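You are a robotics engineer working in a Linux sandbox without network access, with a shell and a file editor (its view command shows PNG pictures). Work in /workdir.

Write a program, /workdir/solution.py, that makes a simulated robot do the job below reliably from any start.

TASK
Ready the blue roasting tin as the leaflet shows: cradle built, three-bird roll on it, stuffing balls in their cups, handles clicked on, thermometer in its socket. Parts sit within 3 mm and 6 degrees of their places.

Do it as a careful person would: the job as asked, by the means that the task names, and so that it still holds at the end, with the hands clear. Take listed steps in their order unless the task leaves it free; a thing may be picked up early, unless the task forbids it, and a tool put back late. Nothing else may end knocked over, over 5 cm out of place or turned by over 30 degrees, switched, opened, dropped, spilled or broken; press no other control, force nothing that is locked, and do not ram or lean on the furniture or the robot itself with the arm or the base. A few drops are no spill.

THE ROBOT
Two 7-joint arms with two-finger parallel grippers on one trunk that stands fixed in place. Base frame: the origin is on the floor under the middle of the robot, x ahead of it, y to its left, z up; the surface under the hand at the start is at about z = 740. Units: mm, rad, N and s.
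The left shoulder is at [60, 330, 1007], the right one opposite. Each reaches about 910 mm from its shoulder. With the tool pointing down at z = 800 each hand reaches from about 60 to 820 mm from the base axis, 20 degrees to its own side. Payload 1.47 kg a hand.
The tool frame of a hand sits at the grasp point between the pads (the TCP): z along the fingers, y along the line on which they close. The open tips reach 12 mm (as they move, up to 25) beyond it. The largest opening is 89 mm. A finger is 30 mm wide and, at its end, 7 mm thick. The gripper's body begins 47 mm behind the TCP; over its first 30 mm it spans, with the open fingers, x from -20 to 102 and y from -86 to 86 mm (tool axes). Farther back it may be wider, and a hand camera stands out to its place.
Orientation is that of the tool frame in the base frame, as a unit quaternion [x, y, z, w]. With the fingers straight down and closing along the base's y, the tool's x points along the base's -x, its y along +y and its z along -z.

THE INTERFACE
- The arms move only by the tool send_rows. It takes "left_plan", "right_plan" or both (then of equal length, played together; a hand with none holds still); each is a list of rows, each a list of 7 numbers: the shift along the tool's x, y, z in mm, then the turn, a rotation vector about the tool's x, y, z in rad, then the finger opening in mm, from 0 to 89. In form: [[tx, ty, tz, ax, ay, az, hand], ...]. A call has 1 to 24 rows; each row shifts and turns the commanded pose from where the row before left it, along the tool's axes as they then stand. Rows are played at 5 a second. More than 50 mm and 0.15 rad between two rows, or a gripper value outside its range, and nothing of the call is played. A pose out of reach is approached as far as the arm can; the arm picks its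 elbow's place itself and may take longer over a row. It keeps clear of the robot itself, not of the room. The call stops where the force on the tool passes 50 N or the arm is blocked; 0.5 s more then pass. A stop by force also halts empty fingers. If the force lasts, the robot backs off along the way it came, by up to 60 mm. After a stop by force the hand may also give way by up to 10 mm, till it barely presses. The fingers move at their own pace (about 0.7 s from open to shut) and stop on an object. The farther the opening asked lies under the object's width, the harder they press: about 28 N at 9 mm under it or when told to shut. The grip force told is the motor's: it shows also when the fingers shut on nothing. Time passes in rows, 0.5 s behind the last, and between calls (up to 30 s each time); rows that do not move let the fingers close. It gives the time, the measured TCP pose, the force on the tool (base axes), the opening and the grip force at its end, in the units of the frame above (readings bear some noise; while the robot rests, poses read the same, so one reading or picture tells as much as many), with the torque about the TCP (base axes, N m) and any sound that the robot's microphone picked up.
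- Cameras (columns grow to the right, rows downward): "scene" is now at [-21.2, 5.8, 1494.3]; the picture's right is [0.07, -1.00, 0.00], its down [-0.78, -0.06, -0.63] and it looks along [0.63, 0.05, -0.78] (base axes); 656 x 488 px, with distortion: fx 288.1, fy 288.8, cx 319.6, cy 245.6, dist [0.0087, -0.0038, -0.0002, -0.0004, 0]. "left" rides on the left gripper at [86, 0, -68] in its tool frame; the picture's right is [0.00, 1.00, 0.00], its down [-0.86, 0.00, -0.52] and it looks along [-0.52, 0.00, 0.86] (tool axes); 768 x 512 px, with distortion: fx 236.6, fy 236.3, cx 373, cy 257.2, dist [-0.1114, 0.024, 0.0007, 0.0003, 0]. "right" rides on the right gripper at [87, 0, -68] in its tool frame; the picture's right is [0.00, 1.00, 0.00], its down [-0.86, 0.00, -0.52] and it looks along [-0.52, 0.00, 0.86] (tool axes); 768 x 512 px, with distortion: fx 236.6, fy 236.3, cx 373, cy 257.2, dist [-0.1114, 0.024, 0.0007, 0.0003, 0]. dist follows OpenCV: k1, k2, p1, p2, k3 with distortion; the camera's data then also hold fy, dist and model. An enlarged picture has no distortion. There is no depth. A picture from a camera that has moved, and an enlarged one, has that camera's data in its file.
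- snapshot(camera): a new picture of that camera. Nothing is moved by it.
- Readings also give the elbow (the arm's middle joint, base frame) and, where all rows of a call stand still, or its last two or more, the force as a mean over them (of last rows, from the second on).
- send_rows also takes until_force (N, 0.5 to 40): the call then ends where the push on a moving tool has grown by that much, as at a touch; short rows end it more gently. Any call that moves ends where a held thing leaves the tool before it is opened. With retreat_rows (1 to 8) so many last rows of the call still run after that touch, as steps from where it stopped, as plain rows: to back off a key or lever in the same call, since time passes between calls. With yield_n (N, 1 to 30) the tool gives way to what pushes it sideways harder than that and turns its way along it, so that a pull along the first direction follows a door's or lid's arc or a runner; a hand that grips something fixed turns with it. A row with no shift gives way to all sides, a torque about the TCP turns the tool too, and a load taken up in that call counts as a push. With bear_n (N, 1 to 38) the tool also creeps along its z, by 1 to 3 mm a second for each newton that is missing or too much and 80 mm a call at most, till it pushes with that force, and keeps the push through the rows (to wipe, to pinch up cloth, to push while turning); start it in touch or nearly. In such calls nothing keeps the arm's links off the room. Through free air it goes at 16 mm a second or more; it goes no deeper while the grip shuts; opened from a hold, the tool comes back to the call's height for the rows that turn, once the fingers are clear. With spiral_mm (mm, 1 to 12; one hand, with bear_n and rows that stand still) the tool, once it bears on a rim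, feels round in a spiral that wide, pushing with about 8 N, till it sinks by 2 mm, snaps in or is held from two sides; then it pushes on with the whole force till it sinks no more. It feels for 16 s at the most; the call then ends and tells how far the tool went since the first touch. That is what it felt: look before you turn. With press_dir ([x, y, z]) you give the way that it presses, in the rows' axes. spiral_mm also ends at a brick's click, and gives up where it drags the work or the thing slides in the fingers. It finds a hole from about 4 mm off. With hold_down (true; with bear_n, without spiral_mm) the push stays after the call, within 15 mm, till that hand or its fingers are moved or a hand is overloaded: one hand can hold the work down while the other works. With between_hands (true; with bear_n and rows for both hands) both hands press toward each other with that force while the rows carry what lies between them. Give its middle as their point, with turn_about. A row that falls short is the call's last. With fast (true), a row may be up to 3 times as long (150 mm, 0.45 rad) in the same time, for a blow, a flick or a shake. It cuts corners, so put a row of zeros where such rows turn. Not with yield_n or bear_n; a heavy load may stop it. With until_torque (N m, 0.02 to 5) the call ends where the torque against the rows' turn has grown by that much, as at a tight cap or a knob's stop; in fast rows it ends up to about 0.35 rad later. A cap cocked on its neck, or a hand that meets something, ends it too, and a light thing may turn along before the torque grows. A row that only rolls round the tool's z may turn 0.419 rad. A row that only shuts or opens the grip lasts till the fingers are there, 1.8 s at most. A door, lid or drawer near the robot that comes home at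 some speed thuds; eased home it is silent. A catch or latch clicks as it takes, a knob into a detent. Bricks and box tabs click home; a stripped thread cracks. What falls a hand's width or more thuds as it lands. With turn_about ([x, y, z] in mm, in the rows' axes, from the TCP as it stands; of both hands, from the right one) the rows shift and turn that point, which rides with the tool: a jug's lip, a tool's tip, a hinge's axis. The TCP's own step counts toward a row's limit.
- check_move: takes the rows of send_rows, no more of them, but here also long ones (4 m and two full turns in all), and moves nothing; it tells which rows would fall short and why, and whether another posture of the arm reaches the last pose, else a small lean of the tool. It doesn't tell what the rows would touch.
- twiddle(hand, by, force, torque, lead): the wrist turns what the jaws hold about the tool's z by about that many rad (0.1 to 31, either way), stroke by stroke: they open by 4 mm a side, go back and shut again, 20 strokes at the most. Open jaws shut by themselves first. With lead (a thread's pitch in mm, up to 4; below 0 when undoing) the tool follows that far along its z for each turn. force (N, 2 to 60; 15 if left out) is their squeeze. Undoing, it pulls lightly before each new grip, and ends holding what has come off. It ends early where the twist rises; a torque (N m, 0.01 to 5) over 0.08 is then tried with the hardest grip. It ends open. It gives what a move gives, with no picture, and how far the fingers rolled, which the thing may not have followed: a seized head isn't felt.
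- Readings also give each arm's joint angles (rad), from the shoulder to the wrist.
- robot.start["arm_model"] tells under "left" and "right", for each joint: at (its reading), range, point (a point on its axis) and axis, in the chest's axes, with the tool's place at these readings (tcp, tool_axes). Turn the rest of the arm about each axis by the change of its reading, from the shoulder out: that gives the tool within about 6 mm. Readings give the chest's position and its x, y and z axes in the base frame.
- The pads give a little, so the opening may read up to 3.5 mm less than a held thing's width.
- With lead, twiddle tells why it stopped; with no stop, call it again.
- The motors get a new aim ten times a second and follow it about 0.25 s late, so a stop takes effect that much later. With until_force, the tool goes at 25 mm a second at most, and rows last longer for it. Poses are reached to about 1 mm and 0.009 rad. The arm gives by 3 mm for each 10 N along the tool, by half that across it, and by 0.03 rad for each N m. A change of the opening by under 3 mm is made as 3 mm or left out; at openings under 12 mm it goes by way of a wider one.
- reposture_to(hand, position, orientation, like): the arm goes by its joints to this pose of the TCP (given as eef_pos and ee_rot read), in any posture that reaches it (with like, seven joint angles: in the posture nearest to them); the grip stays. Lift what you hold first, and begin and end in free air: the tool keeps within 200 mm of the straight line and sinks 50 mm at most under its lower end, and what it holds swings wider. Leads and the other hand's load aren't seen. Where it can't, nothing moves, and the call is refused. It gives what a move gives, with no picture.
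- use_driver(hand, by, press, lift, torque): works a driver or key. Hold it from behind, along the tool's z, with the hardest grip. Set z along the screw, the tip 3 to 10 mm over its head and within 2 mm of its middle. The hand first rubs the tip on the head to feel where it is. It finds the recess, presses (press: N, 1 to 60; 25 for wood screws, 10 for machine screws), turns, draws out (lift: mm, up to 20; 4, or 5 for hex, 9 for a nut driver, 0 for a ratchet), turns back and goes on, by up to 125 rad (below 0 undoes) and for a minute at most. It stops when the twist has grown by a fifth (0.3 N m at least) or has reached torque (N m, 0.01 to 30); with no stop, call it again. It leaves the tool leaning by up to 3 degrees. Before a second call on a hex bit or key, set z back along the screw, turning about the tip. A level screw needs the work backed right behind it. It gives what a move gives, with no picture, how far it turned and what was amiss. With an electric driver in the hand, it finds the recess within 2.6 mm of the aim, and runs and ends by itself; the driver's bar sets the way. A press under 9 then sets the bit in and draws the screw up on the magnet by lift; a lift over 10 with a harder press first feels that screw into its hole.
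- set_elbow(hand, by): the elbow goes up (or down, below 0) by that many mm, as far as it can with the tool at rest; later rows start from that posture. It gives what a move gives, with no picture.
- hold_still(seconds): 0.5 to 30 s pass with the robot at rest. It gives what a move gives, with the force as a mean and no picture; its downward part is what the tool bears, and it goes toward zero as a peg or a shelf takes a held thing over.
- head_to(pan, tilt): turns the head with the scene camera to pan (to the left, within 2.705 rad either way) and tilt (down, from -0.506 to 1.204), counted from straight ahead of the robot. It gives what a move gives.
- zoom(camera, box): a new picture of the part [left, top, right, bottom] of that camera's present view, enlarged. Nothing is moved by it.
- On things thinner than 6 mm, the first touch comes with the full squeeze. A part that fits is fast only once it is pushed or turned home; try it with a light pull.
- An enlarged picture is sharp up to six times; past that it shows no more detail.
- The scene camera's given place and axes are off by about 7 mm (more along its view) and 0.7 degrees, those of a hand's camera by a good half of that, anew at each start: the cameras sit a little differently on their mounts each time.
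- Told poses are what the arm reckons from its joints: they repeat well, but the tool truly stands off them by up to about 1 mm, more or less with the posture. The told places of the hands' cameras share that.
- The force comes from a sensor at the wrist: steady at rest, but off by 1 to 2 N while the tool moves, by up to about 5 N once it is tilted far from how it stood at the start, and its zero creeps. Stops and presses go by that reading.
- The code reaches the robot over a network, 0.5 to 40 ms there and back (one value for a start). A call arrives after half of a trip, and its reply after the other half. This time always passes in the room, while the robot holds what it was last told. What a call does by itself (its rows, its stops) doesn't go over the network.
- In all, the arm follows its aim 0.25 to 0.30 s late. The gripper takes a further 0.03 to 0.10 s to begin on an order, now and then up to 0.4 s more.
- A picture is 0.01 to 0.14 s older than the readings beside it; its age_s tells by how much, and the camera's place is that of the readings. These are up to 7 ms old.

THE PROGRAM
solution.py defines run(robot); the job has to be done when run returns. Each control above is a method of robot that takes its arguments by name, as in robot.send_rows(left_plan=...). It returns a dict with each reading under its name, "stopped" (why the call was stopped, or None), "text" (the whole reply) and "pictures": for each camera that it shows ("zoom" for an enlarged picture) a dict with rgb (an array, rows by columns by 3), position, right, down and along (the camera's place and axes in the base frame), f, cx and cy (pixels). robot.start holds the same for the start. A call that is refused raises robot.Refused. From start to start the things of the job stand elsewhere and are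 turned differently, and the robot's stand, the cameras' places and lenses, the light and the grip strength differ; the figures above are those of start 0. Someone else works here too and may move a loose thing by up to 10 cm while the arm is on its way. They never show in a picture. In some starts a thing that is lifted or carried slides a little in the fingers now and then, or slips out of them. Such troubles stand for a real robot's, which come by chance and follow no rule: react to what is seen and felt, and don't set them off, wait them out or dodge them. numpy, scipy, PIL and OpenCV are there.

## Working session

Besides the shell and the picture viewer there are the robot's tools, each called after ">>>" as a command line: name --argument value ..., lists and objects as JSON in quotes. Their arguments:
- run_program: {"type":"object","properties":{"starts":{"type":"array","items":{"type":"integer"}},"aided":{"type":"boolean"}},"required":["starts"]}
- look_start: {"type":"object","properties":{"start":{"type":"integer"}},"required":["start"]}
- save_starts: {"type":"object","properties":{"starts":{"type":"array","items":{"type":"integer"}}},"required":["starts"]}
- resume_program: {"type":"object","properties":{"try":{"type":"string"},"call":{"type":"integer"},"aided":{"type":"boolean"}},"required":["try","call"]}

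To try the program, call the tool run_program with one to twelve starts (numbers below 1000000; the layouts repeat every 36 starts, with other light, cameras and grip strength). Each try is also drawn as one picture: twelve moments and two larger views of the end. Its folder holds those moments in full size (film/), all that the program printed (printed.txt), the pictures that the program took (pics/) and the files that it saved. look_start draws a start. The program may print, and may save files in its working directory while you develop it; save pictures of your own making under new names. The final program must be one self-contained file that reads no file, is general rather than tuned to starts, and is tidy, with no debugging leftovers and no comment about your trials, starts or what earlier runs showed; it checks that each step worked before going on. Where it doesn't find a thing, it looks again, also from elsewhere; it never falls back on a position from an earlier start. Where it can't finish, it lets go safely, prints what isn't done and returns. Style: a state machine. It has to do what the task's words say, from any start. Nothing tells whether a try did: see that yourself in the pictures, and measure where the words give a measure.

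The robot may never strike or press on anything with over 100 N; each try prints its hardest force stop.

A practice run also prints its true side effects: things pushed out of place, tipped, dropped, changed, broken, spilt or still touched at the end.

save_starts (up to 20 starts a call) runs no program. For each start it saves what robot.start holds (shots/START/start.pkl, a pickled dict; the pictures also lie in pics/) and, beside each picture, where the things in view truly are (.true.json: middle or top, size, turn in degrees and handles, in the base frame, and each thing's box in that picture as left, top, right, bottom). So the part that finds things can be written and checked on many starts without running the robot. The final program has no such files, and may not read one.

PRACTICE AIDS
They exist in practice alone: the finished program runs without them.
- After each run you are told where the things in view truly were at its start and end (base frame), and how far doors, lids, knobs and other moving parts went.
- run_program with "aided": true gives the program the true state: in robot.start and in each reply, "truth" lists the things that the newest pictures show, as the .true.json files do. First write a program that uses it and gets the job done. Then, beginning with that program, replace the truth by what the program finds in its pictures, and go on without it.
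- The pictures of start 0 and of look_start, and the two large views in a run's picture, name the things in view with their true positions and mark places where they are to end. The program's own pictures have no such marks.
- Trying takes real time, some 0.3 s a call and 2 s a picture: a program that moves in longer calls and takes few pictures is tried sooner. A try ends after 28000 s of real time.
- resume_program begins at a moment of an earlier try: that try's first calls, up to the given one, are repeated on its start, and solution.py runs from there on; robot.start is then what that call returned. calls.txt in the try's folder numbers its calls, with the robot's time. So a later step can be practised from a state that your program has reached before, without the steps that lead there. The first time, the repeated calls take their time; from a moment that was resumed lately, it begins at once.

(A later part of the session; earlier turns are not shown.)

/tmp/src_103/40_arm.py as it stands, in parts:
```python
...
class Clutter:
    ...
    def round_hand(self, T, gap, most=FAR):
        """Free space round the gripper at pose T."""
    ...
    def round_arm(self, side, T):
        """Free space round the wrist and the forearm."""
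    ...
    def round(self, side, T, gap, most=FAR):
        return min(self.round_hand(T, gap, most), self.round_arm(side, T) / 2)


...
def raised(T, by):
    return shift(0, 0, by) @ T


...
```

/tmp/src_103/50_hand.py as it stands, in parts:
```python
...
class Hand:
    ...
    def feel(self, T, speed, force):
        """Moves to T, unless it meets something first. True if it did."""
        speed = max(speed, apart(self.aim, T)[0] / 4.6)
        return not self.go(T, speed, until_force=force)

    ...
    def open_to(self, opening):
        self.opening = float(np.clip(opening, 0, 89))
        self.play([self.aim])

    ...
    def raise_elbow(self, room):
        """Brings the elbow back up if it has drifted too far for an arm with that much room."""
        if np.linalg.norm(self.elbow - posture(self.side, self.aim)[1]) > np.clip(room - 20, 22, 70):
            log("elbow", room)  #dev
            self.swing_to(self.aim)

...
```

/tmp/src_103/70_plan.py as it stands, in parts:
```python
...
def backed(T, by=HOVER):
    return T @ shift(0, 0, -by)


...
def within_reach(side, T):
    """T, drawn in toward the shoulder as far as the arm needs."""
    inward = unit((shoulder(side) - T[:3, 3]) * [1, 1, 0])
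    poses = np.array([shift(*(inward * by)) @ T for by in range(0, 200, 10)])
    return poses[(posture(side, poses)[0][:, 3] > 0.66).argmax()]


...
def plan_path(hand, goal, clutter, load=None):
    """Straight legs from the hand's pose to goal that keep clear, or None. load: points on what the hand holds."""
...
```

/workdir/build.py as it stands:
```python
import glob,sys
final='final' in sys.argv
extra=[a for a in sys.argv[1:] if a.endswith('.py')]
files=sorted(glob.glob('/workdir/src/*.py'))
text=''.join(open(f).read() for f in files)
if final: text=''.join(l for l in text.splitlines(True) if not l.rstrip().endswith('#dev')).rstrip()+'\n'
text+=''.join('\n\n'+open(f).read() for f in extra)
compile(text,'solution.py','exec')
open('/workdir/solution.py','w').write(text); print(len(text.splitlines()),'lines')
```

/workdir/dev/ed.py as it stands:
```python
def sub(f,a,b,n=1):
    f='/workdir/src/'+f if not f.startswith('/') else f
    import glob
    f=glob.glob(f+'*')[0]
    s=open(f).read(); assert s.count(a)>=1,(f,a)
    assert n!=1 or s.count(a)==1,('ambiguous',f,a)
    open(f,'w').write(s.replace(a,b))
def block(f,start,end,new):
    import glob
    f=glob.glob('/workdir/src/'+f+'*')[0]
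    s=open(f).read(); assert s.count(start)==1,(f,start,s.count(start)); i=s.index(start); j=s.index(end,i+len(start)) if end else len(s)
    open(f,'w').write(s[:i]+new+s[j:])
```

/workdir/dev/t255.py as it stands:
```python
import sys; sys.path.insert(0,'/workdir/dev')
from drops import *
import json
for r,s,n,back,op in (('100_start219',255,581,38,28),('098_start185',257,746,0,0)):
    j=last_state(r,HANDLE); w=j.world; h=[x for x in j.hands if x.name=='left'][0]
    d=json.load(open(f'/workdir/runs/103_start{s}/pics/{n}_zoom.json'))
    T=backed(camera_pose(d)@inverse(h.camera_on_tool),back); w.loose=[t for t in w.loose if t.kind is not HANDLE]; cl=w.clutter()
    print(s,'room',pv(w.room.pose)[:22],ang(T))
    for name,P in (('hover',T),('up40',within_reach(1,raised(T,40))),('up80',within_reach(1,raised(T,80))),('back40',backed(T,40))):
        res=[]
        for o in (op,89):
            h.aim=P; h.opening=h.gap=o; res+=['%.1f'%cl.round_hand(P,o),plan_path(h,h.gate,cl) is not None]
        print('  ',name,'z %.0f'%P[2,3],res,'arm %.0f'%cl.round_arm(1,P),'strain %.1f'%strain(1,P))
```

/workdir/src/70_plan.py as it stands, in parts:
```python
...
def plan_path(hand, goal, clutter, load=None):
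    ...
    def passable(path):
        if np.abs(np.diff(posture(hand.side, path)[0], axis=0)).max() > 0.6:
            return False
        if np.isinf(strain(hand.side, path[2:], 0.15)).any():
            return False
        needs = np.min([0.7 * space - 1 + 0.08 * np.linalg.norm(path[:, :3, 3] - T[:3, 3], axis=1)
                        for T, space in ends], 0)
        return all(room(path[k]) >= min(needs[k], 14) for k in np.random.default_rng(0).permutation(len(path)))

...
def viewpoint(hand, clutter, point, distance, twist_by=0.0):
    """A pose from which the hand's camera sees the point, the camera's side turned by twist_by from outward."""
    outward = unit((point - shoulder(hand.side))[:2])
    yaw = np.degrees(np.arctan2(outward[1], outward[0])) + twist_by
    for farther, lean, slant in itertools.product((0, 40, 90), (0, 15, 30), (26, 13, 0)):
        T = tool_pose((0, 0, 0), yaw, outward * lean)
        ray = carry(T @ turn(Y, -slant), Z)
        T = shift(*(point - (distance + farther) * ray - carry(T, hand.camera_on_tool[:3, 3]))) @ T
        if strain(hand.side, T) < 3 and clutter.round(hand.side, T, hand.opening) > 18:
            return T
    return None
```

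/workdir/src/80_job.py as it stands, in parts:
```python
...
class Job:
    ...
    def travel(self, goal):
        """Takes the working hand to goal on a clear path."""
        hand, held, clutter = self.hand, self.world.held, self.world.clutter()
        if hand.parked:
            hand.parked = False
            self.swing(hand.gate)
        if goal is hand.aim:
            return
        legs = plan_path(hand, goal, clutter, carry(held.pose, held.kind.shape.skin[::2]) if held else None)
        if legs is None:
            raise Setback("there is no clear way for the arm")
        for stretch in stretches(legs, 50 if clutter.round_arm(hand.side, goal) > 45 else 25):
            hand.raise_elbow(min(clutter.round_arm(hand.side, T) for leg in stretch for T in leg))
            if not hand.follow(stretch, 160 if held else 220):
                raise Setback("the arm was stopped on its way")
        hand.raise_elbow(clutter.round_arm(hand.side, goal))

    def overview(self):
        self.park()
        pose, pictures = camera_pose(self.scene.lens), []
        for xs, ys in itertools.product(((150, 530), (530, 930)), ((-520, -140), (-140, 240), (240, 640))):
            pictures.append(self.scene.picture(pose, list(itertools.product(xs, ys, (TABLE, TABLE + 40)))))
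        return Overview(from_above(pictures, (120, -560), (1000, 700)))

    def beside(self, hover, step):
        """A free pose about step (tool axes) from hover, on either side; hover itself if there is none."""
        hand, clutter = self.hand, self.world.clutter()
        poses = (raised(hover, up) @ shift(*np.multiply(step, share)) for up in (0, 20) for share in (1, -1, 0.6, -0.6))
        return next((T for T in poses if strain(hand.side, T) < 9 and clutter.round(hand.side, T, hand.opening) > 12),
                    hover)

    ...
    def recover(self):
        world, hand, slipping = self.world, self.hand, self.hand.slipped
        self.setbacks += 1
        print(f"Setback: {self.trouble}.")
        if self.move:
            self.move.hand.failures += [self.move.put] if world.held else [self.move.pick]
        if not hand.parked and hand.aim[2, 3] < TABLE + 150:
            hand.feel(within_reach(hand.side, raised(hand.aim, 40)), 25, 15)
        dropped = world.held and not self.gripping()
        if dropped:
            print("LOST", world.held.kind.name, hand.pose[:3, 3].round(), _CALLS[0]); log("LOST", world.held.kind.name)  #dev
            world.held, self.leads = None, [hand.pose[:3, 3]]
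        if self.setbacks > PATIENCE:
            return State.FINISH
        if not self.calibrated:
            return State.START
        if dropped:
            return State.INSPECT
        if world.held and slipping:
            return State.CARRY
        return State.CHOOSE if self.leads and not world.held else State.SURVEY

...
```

```bash
cd /workdir && sed -n 143,214p src/80_job*.py && sed -n 255,577p src/80_job*.py
```

```text
        T = world.fit(pictures, world.tin, [6, 6, 1, 0.2, 0.2, 2])
        if T is None or support(pictures, TIN.shape, T) < 0.45:
            raise Setback("the tin isn't where it was")
        change = untwist(inverse(world.tin.pose) @ T)
        world.sightings = 1 if np.linalg.norm(change[:2]) > 4 or abs(change[5]) > 1.2 else world.sightings + 1
        world.move_tin(world.tin.pose @ twist(change * max(1 / world.sightings, 0.4)))
        for picture in pictures:
            picture.pose = world.tin.pose @ inverse(T) @ picture.pose

    # ------------------------------------------------------------ states: getting to know the table

    def start(self):
        for hand in self.hands:
            hand.parked = hand.parked or (hand.swing_to(hand.gate) and hand.swing_to(hand.rest))
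        view = self.overview()
        self.world.room.pose = self.world.find_room(view.picture, 170)
        self.world.find_leaflets(view)
        self.world.find_tin(view)
        return State.CALIBRATE

    def calibrate(self):
        """Corrects the mounts of all cameras by their views of the tin, and measures where the side wall stands."""
        world, tin, reckoned = self.world, self.world.tin, {}
        corner = carry(world.room.pose, [(-40, 40, 0), (-40, -400, 0), (550, 40, 0)])
        for hand in world.hands:
            self.use(hand)
            hand.opening, views = 89.0, []
            for distance, twist_by in ((280, 0), (240, 75), (240, -75)):
                T = viewpoint(hand, world.clutter(), tin.pose[:3, 3], distance, twist_by)
                if T is not None:
                    picture, = self.look(np.r_[round_about(tin, 25), carry(T, FINGERS.points)], T)
                    slide = 18 if views else 48
                    views.append((picture, self.find_tin_in(picture, [slide, slide, 16, 0.7, 0.7, 3])))
                    world.move_tin(views[-1][1])
            if not views:
                raise Setback("the tin is out of reach")
            fingers = finger_views([picture for picture, _ in views])
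            hand.camera.mount, off, tip = calibrate(
                (TIN.shape, [20, 20, 0, 0.2, 0.2, 3], [(picture, tin.pose, T) for picture, T in views]),
                (FINGERS, [0.3, 0.3, 0.3, 0, 0, 0], fingers))
            proofs = [support([picture], TIN.shape, tin.pose @ off) for picture, _ in views]
            proofs.append(np.mean([support([picture], FINGERS, tool @ tip) for picture, tool, _ in fingers]))
            log("mount", hand.name, untwist(hand.camera.mount), pv(tin.pose @ off), "tip", tip[:3, 3], np.round(proofs, 2))  #dev
            if min(proofs) < 0.45 or np.linalg.norm(tip[:3, 3]) > 5:
                raise Setback("the views of the tin and of the fingers don't agree")
            world.move_tin(tin.pose @ off)
            hand.move_tip(tip)
            reckoned[hand] = tin.pose
            if hand.side > 0:
                world.room.pose = world.find_room(*self.look(corner, hand.gate), 45)
        for hand in world.hands:
            hand.bias = inverse(tin.pose) @ reckoned[hand]
        self.park()
        head = camera_pose(self.scene.lens)
        of_tin, of_room = self.scene.picture(head, round_about(tin, 50)), self.scene.picture(head, corner)
        seen = self.find_tin_in(of_tin, [48, 48, 0, 0, 0, 3])
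        self.scene.mount, *_ = calibrate(
            (TIN.shape, [0.3, 0.3, 0.3, 0.05, 0.05, 0.1], [(of_tin, tin.pose, seen)]),
            (ROOM.shape, [1, 1, 0.3, 0, 0, 0.1], [(of_room, world.room.pose, world.find_room(of_room, 45))]))
        log("mount scene", untwist(self.scene.mount))  #dev
        self.calibrated, world.sightings = True, 1
        return State.SURVEY

    def survey(self):
        world, view = self.world, self.overview()
        world.find_leaflets(view)
        world.find_tin(view)
        world.forget_absent(view)
        self.suspects += world.find_parts(view)
        self.leads += list(world.tin.pose[:2, 3] + ROUND_THE_TIN)
        return State.CARRY if world.held else State.CHOOSE


    def choose(self):
        world = self.world
        if self.suspects:
            return State.CONFIRM
        if self.leads and any(map(world.missing, PARTS)):
            return State.SEARCH
        world.adopt()
        place, self.leads = world.due(), []
        stage = place and place.kind
        if stage in (ROLL, HANDLE, None) and stage not in self.inspections:
            self.inspections.append(stage)
            return State.INSPECT
        if not place:
            return State.FINISH
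        things = [thing for thing in world.loose if thing.kind is place.kind]
        if world.missing(place.kind) and not (things and self.setbacks > 1):
            raise Setback(f"a {place.kind.name} is not in sight")
        if self.shifts > PATIENCE:
            raise Setback(f"shifting the {place.kind.name} doesn't bring it within reach")
        astray = [thing for thing in things if world.in_tin(thing.pose[:3, 3])]
        self.move = plan_step(world, self.hands, astray or things, place) or plan_step(world, self.hands, things, place)
        if not self.move:
            self.lose_sight_of((astray or things)[0], "can't be brought to its place")
        log("move", self.move.hand.name, place.kind.name, pv(self.move.pick), "->", pv(self.move.put), self.move.place is not None)  #dev
        return State.AIM

    # ------------------------------------------------------------ states: taking a part

    def lose_sight_of(self, thing, why="isn't where it was"):
        self.world.loose.remove(thing)
        self.world.doubts.append(thing)
        self.leads.append(thing.pose[:3, 3])
        raise Setback(f"the {thing.kind.name} {why}")

    def aim(self):
        world, thing, hover = self.world, self.move.thing, backed(self.move.pick)
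        self.use(self.move.hand)
        self.hand.opening = self.move.opening
        pictures = self.look(round_about(thing, 22), self.beside(hover, thing.kind.sidestep), hover)
        spans = level_span(thing.pose, 10, 6, 3, 1), level_span(thing.pose, 6, 4, 6, 8)
        T = world.fit(pictures, thing, *spans, moves=thing.kind.alike)
        if T is None:
            self.lose_sight_of(thing)
        thing.pose = T
        planned, self.move = self.move, plan_step(world, [self.hand], [thing], world.due())
        if not self.move or (planned.grip and not self.move.grip):
            self.shifts += 1
            return State.CHOOSE
        return State.GRASP if self.move.grip else State.DRAG

    def approach(self):
        """Brings the open fingers to the move's pick pose, with a last look at the part on the way."""
        hand, move, thing = self.hand, self.move, self.move.thing
        hand.opening = move.opening
        if max(apart(hand.aim, backed(move.pick))) > 8:
            self.travel(backed(move.pick))
        hand.go(backed(move.pick, 32))
        pictures = [hand.picture(round_about(thing, 15))]
        if self.world.share_shown(pictures, thing) > 0.35:
            T = self.world.fit(pictures, thing, level_span(thing.pose, 8, 5))
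            if T is None or apart(T, thing.pose)[0] > 4:
                hand.go(backed(move.pick))
                self.lose_sight_of(thing)
        if hand.feel(move.pick, 15, 4) and hand.pose[2, 3] > move.pick[2, 3] + (1.5 if move.grip else 5.5):
            hand.go(backed(move.pick))
            raise Setback("the fingers met something on their way down")

    def drag(self):
        hand, move = self.hand, self.move
        self.approach()
        for _ in range(6):
            if not hand.feel(raised(move.put, hand.aim[2, 3] - move.put[2, 3]), 25, 14):
                break
        hand.go(backed(hand.aim))
        self.world.loose.remove(move.thing)
        self.leads.append(move.put[:3, 3])
        self.shifts += 1
        return State.SURVEY

    def grasp(self):
        world, hand, move, kind = self.world, self.hand, self.move, self.move.thing.kind
        self.approach()
        if move.grip.sink and not hand.stopped:
            hand.feel(backed(move.pick, -move.grip.sink), 3, 1.5)
        if kind.squeeze:
            hand.pinch(move.grip.width - kind.bite, kind.squeeze)
        else:
            hand.open_to(move.grip.width - kind.bite)
        if not self.gripping():
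            hand.open_to(move.opening)
            hand.go(backed(move.pick))
            raise Setback(f"the fingers missed the {kind.name}")
        world.loose.remove(move.thing)
        world.held = held = Thing(kind, inverse(hand.pose) @ move.pick @ inverse(move.grip.pose))
        log("held", untwist(held.pose @ move.grip.pose))  #dev
        held.pose[1, 3] = inverse(move.grip.pose)[1, 3] if kind is FRAME else 0.0
        if kind in (FRAME, HANDLE) or move.grip.rough:
            held.pose = squared_up(held.pose)
        if kind is not BALL:
            self.seen = self.fit_held(self.picture_held(), held.pose, (2.5, 1.5, 2.5), (0.7, 1.5, 0.7))
        return State.LIFT

    def gripping(self):
        """Whether the fingers bear on the part. A light squeeze is noisy and lags behind a slip: it is read twice."""
        hand = self.hand
        if hand.squeeze < 0.5 or hand.slipped:
            hand.play([hand.aim])
        return 2.5 < hand.gap < self.move.grip.width + 3 and hand.squeeze >= 0.5

    def picture_held(self):
        held = self.world.held
        return self.hand.picture(round_about(Thing(held.kind, self.hand.pose @ held.pose), 10))

    def fit_held(self, picture, pose, slides, turns):
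        """The held part's pose in the tool frame as the picture has it, within slides and turns (tool axes) of pose."""
        kind, axes = self.world.held.kind, np.abs(pose[:3, :3].T).round(1)
        thing = Thing(kind.squashed or kind, picture.tool @ pose)
        T = self.world.fit([picture], thing, np.r_[axes @ slides, axes @ turns])
        if T is not None: log("  in hand", untwist(inverse(picture.tool) @ T @ self.move.grip.pose))  #dev
        return pose if T is None else inverse(picture.tool) @ T

    def has_slid(self):
        """Whether the held part has moved in the fingers since it was last seen; if so, its pose is corrected."""
        held = self.world.held
        if not self.gripping():
            raise Setback(f"the {held.kind.name} has slipped out of the fingers")
        if held.kind is BALL:
            return False
        picture, shape = self.picture_held(), (held.kind.squashed or held.kind).shape
        poses = [self.seen, self.fit_held(picture, self.seen, (5, 0, 5), (0, 5, 0)),
                 self.fit_held(picture, self.seen, (15, 0, 15), (0, 25, 0))]
        proofs = [support([picture], shape, picture.tool @ pose) for pose in poses]
        log("  slid?", np.round(proofs, 2))  #dev
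        if max(proofs) < 0.3 and self.move.place:
            raise Setback(f"the {held.kind.name} isn't where it was in the fingers")
        now = poses[np.argmax(proofs - np.array([0, 0.08, 0.13]))]
        if now is self.seen:
            return False
        log("SLID", untwist(now @ inverse(self.seen))); print("slid", held.kind.name, untwist(now @ inverse(self.seen)).round(1))  #dev
        held.pose, self.seen = now @ inverse(self.seen) @ held.pose, now
        return True

    def lift(self):
        """Lifts the part. One that is caught, or is slipping but still held, is set down again to be taken afresh."""
        hand, held, low = self.hand, self.world.held, self.hand.aim
        if hand.go(raised(low, 50), 60):
            self.has_slid()
            return State.CARRY
        if not self.gripping():
            raise Setback(f"the {held.kind.name} didn't come up")
        print("put back", held.kind.name); log("PUT BACK")  #dev
        hand.feel(low, 15, 2.5)
        held.pose, self.move.place = inverse(hand.pose) @ self.move.thing.pose, None
        return State.RELEASE

    # ------------------------------------------------------------ states: putting it in its place

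    def goal_aside(self):
        """Where to lay the held part down on the table, or None. Fingers that reach under it let go a little higher."""
        world, move, held = self.world, self.move, self.world.held
        hanging = self.hand.aim @ held.pose
        hanging[:3, 3] = 0, 0, -(held.kind.shape.skin @ hanging[2, :3]).min()
        others = (rest_spots(world, held, lay) for lay in (*held.kind.lays, hanging))
        for spots in itertools.chain([move.stopover], others):
            goals = [raised(T @ twin, by) for T in spots for twin in held.kind.twins for by in (0, 2.5, 5, 9)]
            goal = plan_put(world, self.hand, move.grip.width, goals) if goals else None
            if goal is not None:
                return goal
        return None

    def carry(self):
        world, hand, move, held = self.world, self.hand, self.move, self.world.held
        seat = None if move.grip.rough else plan_put(world, hand, move.grip.width, seats(world, world.due()))
        if seat is None and move.place:
            hand.failures.append(move.put)
        aside = self.goal_aside() if seat is None or self.setbacks % 3 == 2 else None
        goal, move.place = (seat, world.due()) if aside is None else (aside, None)
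        if goal is None:
            raise Setback(f"there is nowhere to put the {held.kind.name}")
        move.put = goal @ inverse(held.pose)
        self.travel(raised(move.put, 50))
        if move.place:
            on_tin = inverse(world.tin.pose) @ goal
            self.sight_tin([hand.picture(round_about(world.tin, 10))])
            goal = world.tin.pose @ on_tin
            if held.kind is HANDLE:
                goal = self.over_pegs(goal)
        if self.has_slid():
            return State.CARRY
        move.put = goal @ inverse(held.pose)
        return State.SEAT

    def over_pegs(self, goal):
        """A handle's goal, set over the pegs of its frame as they stand: a frame can lean in its slot."""
        world, hover = self.world, self.hand.aim
        frame = min((part for part in world.placed if part.kind is FRAME), key=lambda part: apart(part.pose, goal)[0])
        pictures = self.look(round_about(frame, 8), self.beside(hover, (0, 45, 0)), self.beside(hover, (0, -45, 0)))
        self.travel(hover)
        T = world.fit(pictures, frame, [2, 2, 2, 0.3, 3, 0.6])
        if T is None:
            raise Setback("a frame isn't in its slot")
        return flat(*carry(T, (0, 0, 87))[:2], goal[2, 3], yaw_of(goal) + wrap(yaw_of(T) - yaw_of(frame.pose)))

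    def seat(self):
        hand, move, kind = self.hand, self.move, self.world.held.kind
        if not move.place:
            hand.feel(raised(move.put, 7), 25, 4)
        elif kind is FRAME:
            self.tip_in()
        elif kind in (HANDLE, THERMOMETER):
            self.enter(raised(move.put, move.place.entry + 3), 9)
        elif kind is BALL:
            if self.enter(raised(move.put, 24), 19):
                hand.feel(raised(move.put, 5), 3, 2)
        else:
            hand.settle(raised(move.put, move.place.entry + 4))
        if not (move.place and kind is HANDLE):
            speed, force = {BALL: (3, 2), ROLL: (3, 3)}.get(kind, (5, 5))
            hand.feel(raised(hand.aim, move.put[2, 3] - hand.aim[2, 3] - 2.5), speed, force)
        height = hand.pose[2, 3] - move.put[2, 3]
        log("seat height", height, "error", hand.pose[:2, 3] - move.put[:2, 3])  #dev
        if not self.gripping():
            raise Setback(f"the {kind.name} has slipped out of the fingers")
        if move.place and height > {FRAME: 4, THERMOMETER: 2.5}.get(kind, 7):
            raise Setback(f"the {kind.name} doesn't go down into its place")
        if move.place and kind is THERMOMETER:
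            clutter, deeper = self.world.clutter(), (raised(move.put, -depth) for depth in (18, 12, 6))
            hand.feel(next((T for T in deeper if clutter.round_hand(T, hand.gap + 6) > 1.5), hand.aim), 8, 4)
        return State.RELEASE

    def enter(self, above, depth):
        """Lowers the held part from above by depth; where it is stopped, tries again to the side. True if it had to."""
        hand = self.hand
        for probe in PROBES:
            hand.settle(shift(*probe) @ above)
            if not hand.feel(raised(hand.aim, -depth), 3, 5):
                log("entered at", probe)  #dev
                return any(probe)
            hand.go(raised(hand.aim, above[2, 3] - hand.aim[2, 3]), 30)
            if not self.gripping():
                break
        raise Setback(f"the {self.world.held.kind.name} doesn't find its way in")

    def tip_in(self):
        """Enters a frame in its slot: one corner first, along to the slot's end, and then the other corner."""
        hand, held = self.hand, self.world.held
        frame = self.move.put @ held.pose
        end = -np.sign(frame[:3, 1] @ (frame[:3, 3] - shoulder(hand.side)))

        def tool(inset, height, tilt):
            corner = shift(0, end * 57.8)
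            return frame @ corner @ shift(0, -end * inset, height) @ turn(X, -end * tilt) @ inverse(held.pose @ corner)

        self.enter(tool(2.5, 23, 3.5), 8.5)
        correction = shift(*(hand.aim[:3, 3] - tool(2.5, 14.5, 3.5)[:3, 3]))
        hand.feel(correction @ tool(-1.5, 14.5, 3.5), 3, 2.5)
        correction = shift(*(hand.aim[:3, 3] - tool(0, 14.5, 3.5)[:3, 3]))
        hand.feel(correction @ tool(0, 14.5, 0), 6, 6)
        log("tipped in", correction[:3, 3], hand.pose[2, 3] - self.move.put[2, 3])  #dev

    def release(self):
        world, hand, move = self.world, self.hand, self.move
        move.thing.pose, world.held = hand.pose @ world.held.pose, None
        world.loose.append(move.thing)
        hand.open_to(move.grip.width + move.thing.kind.slack)
        hand.go(backed(hand.aim, 25), 40)
        hand.go(backed(hand.aim, 45))
        if move.place:
            return State.CLICK if move.thing.kind is HANDLE else State.CHECK
        if move.thing.kind is HANDLE:
            move.thing.pose = flat(*move.thing.pose[:2, 3], TABLE, yaw_of(move.thing.pose)) @ FACE_UP
        self.shifts += 1
        self.setbacks += self.setbacks % 3 == 2
        return State.CHOOSE

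    def click(self):
        """Presses a handle home with the shut fingers: at its middle, and if need be toward each end."""
        hand, hover, handle = self.hand, self.hand.aim, self.move.thing
        lowest = carry(hover, (-13 * np.clip(10 * hover[2, 0], -1, 1), 0, fingertips(0)))
        hand.open_to(0)
        for along in (0, 35, -35):
            above = shift(*(carry(handle.pose, (along, 0, 12)) - lowest)) @ hover
            hand.go(above)
            clicked = hand.feel(raised(above, -14), 5, 4) and (hand.snapped or hand.press(32))
            log("click", clicked, hand.pose[2, 3] - above[2, 3])  #dev
            hand.go(above, 40)
            if clicked:
                break
        hand.opening = self.move.opening
        hand.go(hover)
        handle.pose = raised(handle.pose, -self.move.place.drop)
        if not clicked:
            raise Setback("the handle doesn't click on")
        return State.CHECK

    def check(self):
        hover, place = self.hand.aim, self.move.place
        self.world.install(self.move.thing, place)
        pictures = self.look(round_about(self.world.tin, 10), hover, self.beside(hover, place.kind.sidestep))
        self.sight_tin(pictures)
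        if not self.world.verify(pictures, place, TOLERANCE + 0.2 * self.setbacks):
            self.leads.append(self.world.tin.pose[:3, 3])
            raise Setback(f"the {place.kind.name} doesn't sit right")
        self.setbacks = self.shifts = 0
        return State.CHOOSE

    def inspect(self):
        """Another look at the uppermost parts, which only lie in their places and could have been shifted since."""
        world, hand = self.world, self.hand
        poses = (viewpoint(hand, world.clutter(), carry(world.tin.pose, (x, 0, 20)), 250) for x in (-50, 50))
        pictures = self.look(round_about(world.tin, 10), *(T for T in poses if T is not None))
        if pictures:
            self.sight_tin(pictures)
            bare = any(thing.kind is ROLL and not world.in_tin(thing.pose[:3, 3]) for thing in world.loose)
            topped = any(part.kind is HANDLE for part in world.placed)
            world.verify_shown(pictures, (FRAME, ROD) if bare else (ROLL, BALL), 4.2 if topped else 3.0)
            self.leads.append(world.tin.pose[:3, 3])
        return State.CHOOSE

    # ------------------------------------------------------------ states: trouble, and the end

    def recover(self):
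```

```bash
cd /workdir && grep -n "def round_hand" -B3 -A32 src/*.py | cut -d- -f3- | head -70; grep -n "def within_reach" -A14 src/*.py | cut -d- -f3-; grep -n "def detours" -A28 src/70*.py | cut -d- -f2-; grep -n "^def backed" -A4 src/*.py; grep -n "viewpoint(" src/*.py
```

```text
            self.patches[cell] = self.points[self.tree.query_ball_point(cell, 185)]
        return self.patches[cell]

src/40_arm.py:109:    def round_hand(self, T, gap, most=FAR):
        """Free space round the gripper at pose T."""
        boxes = np.r_[finger_boxes(gap), BODY_BOXES]
        slope = T[2, :3]
        lowest = ((T[2, 3] + boxes[:, :, 0] * slope[0]).min(1) + (boxes[:, :, 2] * slope[2]).min(1)
                  - boxes[:, 1, 1] * abs(slope[1]))
        x, y, z = local = T[:3, :3].T @ (self.near(carry(T, (20, 0, -65))) - T[:3, 3]).T
        np.abs(y, out=y)
        half = np.where(z > -47 + most, 15, np.where(x > 0, 106, 56))
        local = local[:, (z < 25 + most) & (np.abs(x) < half + most) & (y < min(gap / 2 + 52, 86) + most)]
        return min(box_distance(local.T, boxes).min(initial=most), 2 * (lowest.min() - TABLE))

    def round_arm(self, side, T):
        """Free space round the wrist and the forearm."""
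        _, elbow, wrist = posture(side, T)
        neck, flange = carry(T, [(0, 0, -185), (0, 0, -255)])
        hinge, middle = 35 * unit(np.cross(wrist - elbow, T[:3, 2])), 0.6 * wrist + 0.4 * elbow
        links = ((neck, flange, 50), (flange, wrist, 52), (wrist - hinge, wrist + hinge, 52), (wrist, middle, 62),
                 (middle, elbow, 84))
        return min(min(link_distance(self.tall, a, b).min(initial=1e3), min(a[2], b[2]) - TABLE) - radius
                   for a, b, radius in links)

    def round(self, side, T, gap, most=FAR):
        return min(self.round_hand(T, gap, most), self.round_arm(side, T) / 2)


def tool_pose(place, yaw, lean=(0.0, 0.0)):
    """Fingers down, the camera's side toward yaw; lean (degrees along x and y) swings the fingertips that way."""
    return twist([*place, lean[1], -lean[0], 0]) @ turn(Z, yaw) @ turn(X, 180)


def tool_angles(T):
    """The yaw and lean of tool_pose."""
src/70_plan.py:256:def within_reach(side, T):
    """T, drawn in toward the shoulder as far as the arm needs."""
    inward = unit((shoulder(side) - T[:3, 3]) * [1, 1, 0])
    poses = np.array([shift(*(inward * by)) @ T for by in range(0, 200, 10)])
    return poses[(posture(side, poses)[0][:, 3] > 0.66).argmax()]


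def detours(side, A, B):
    """Ways from A to B as lists of stops: straight, then over ever higher arches, then round by chance."""
    def lifted(T, height):
        return within_reach(side, raised(T, height - T[2, 3])) if height > T[2, 3] else T

    for height in (0, 850, 875, 900, 930, 970):
        yield [A, lifted(A, height), lifted(B, height), B]
    random = np.random.default_rng(0)
263:def detours(side, A, B):
    """Ways from A to B as lists of stops: straight, then over ever higher arches, then round by chance."""
    def lifted(T, height):
        return within_reach(side, raised(T, height - T[2, 3])) if height > T[2, 3] else T

    for height in (0, 850, 875, 900, 930, 970):
        yield [A, lifted(A, height), lifted(B, height), B]
    random = np.random.default_rng(0)
    for k in range(400):
        stops = []
        for near, far in ((A, B), (B, A)):
            T = (near if random.random() < 0.7 else far).copy()
            T[:3, 3] = near[:3, 3] + (far - near)[:3, 3] * random.uniform(0, 0.5)
            scatter = (30 + k / 3) * random.normal([-0.4, -0.4 * side, 0.8], 0.7)
            scatter[2] = max(scatter[2], min(A[2, 3], B[2, 3]) - T[2, 3])
            stops.append(within_reach(side, shift(*scatter) @ T))
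        yield [A, *stops, B]


def plan_path(hand, goal, clutter, load=None):
    """Straight legs from the hand's pose to goal that keep clear, or None. load: points on what the hand holds."""
    def room(T):
        space = clutter.round(hand.side, T, max(hand.opening, hand.gap), 16)
        if load is not None:
            points = carry(T, load)
            space = min(space, clutter.gap_to(points), points[:, 2].min() - TABLE)
        return space

    def passable(path):
src/70_plan.py:23:def backed(T, by=HOVER):
src/70_plan.py-24-    return T @ shift(0, 0, -by)
src/70_plan.py-25-
src/70_plan.py-26-
src/70_plan.py-27-class Options:
src/70_plan.py:318:def viewpoint(hand, clutter, point, distance, twist_by=0.0):
src/80_job.py:171:                T = viewpoint(hand, world.clutter(), tin.pose[:3, 3], distance, twist_by)
src/80_job.py:222:            poses = [viewpoint(hand, self.world.clutter(), point, distance, twist_by) for twist_by in twists]
src/80_job.py:565:        poses = (viewpoint(hand, world.clutter(), carry(world.tin.pose, (x, 0, 20)), 250) for x in (-50, 50))
```

```bash
cd /workdir && cat > /tmp/e1.py <<'EOF'
import sys; sys.path.insert(0,'/workdir/dev')
from ed import *
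sub('70','''        needs = np.min([0.7 * space - 1 + 0.08 * np.linalg.norm(path[:, :3, 3] - T[:3, 3], axis=1)
''','''        needs = np.min([min(space, 0.7 * space) - 1 + 0.08 * np.linalg.norm(path[:, :3, 3] - T[:3, 3], axis=1)
''')
sub('70','clutter.round(hand.side, T, hand.opening) > 18','clutter.round(hand.side, T, 89.0) > 18')
sub('80','''        """Takes the working hand to goal on a clear path."""
        hand, held, clutter = self.hand, self.world.held, self.world.clutter()
''','''        """Takes the working hand to goal on a clear path. Where it is tight, the fingers stay narrow on the way."""
        hand, held, clutter, opening = self.hand, self.world.held, self.world.clutter(), self.hand.opening
''')
sub('80','''            return
        legs = plan_path(''','''            return
        tight = min(clutter.round_hand(T, max(opening, hand.gap)) for T in (hand.aim, goal)) < 10
        if tight and not held and abs(opening - hand.gap) > 4:
            hand.open_to(min(opening, hand.gap))
        legs = plan_path(''')
sub('80','''        hand.raise_elbow(clutter.round_arm(hand.side, goal))

    def overview''','''        hand.raise_elbow(clutter.round_arm(hand.side, goal))
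        if hand.opening != opening:
            hand.open_to(opening)

    def back_off(self):
        """Draws the hand away from the work, upward or else along its fingers, if there is room for that."""
        hand, clutter = self.hand, self.world.clutter()
        enough = min(clutter.round(hand.side, hand.aim, hand.gap), 10) - 2
        for T in (raised(hand.aim, 40), backed(hand.aim, 40)):
            T = within_reach(hand.side, T)
            if clutter.round(hand.side, T, hand.gap) > enough:
                hand.feel(T, 25, 15)
                break

    def overview''')
sub('80','''            hand.feel(within_reach(hand.side, raised(hand.aim, 40)), 25, 15)
        dropped''','''            self.back_off()
        dropped''')
EOF
python3 /tmp/e1.py && python3 build.py && time python3 dev/t255.py; python3 /tmp/names.py; grep -n "def clutter" -A16 src/60*.py
```

```text
2608 lines
255 room (181.4 613.8 740.0 yaw ( 456  486 842 y  -5 l10)
   hover z 842 ['25.1', True, '25.0', True] arm 46 strain 0.1
   up40 z 882 ['6.6', True, '-3.0', True] arm 64 strain 0.1
   up80 z 922 ['2.4', True, '-3.1', True] arm 92 strain 0.1
   back40 z 881 ['13.5', True, '-3.0', True] arm 70 strain 0.1
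257 room (181.7 513.5 740.0 yaw ( 446  423 829 y  -0 l36)
   hover z 829 ['30.0', True, '17.2', True] arm 79 strain 0.3
   up40 z 869 ['22.8', True, '-4.4', True] arm 84 strain 0.3
   up80 z 909 ['3.6', True, '-4.4', True] arm 96 strain 0.3
   back40 z 861 ['30.0', True, '12.5', True] arm 105 strain 0.3
unused local rim _cover
unused local z extrusion
unused local reach grips
unused local reach refine
unused local reach calibrate
unused local offs residuals
unused local holds plan_move
unused local starts plan_move
unused local round_thing plan_move
unused local low rest_spots
unused local taken rest_spots
unused local face plan_drag
unused local ends plan_drag
unused local inward within_reach
unused local shape has_slid
unused globals {'json', 'handle_grips', 'time', 'run'}
method unused? Job calibrate
method unused? Job survey
method unused? Job search
method unused? Job confirm
method unused? Job choose
method unused? Job drag
method unused? Job grasp
method unused? Job carry
method unused? Job seat
method unused? Job release
method unused? Job click
method unused? Job check
method unused? Job inspect
method unused? Job recover
method unused? Job finish
stored only {'choose'}
45:    def clutter(self, without=None):
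46-        things = self.things(without)
47-        state = (len(self.lumps), *(thing.pose.tobytes() for thing in things))
48-        if state != self.cached[0]:
49-            self.cached = state, Clutter(np.concatenate([self.lumps] + [thing.skin for thing in things]))
50-        return self.cached[1]
51-
52-    def bounds(self):
53-        """The corners of the part of the table on which the kit may lie."""
54-        return self.room.pose[:2, 3] + [10, -980], self.room.pose[:2, 3] + [770, -10]
55-
56-    def in_tin(self, point):
57-        return (np.abs(carry(inverse(self.tin.pose), point)[:2]) < (148, 108)).all()
58-
59-    def floor(self, point):
60-        on_tray = self.tray and (np.abs(carry(inverse(self.tray.pose), point)[:2]) < 116).all()
61-        return TABLE + TIN_FLOOR * bool(on_tray or self.in_tin(point))
real	0m1.733s
user	0m1.849s
sys	0m0.048s
```

```bash
cd /workdir && python3 build.py final && awk 'length>120' solution.py | wc -l && grep -c "#dev" solution.py; python3 -c "import solution" && cp solution.py /tmp/final_104.py && rm -rf /tmp/src_104 && cp -r src /tmp/src_104
```

```text
2523 lines
0
0
```

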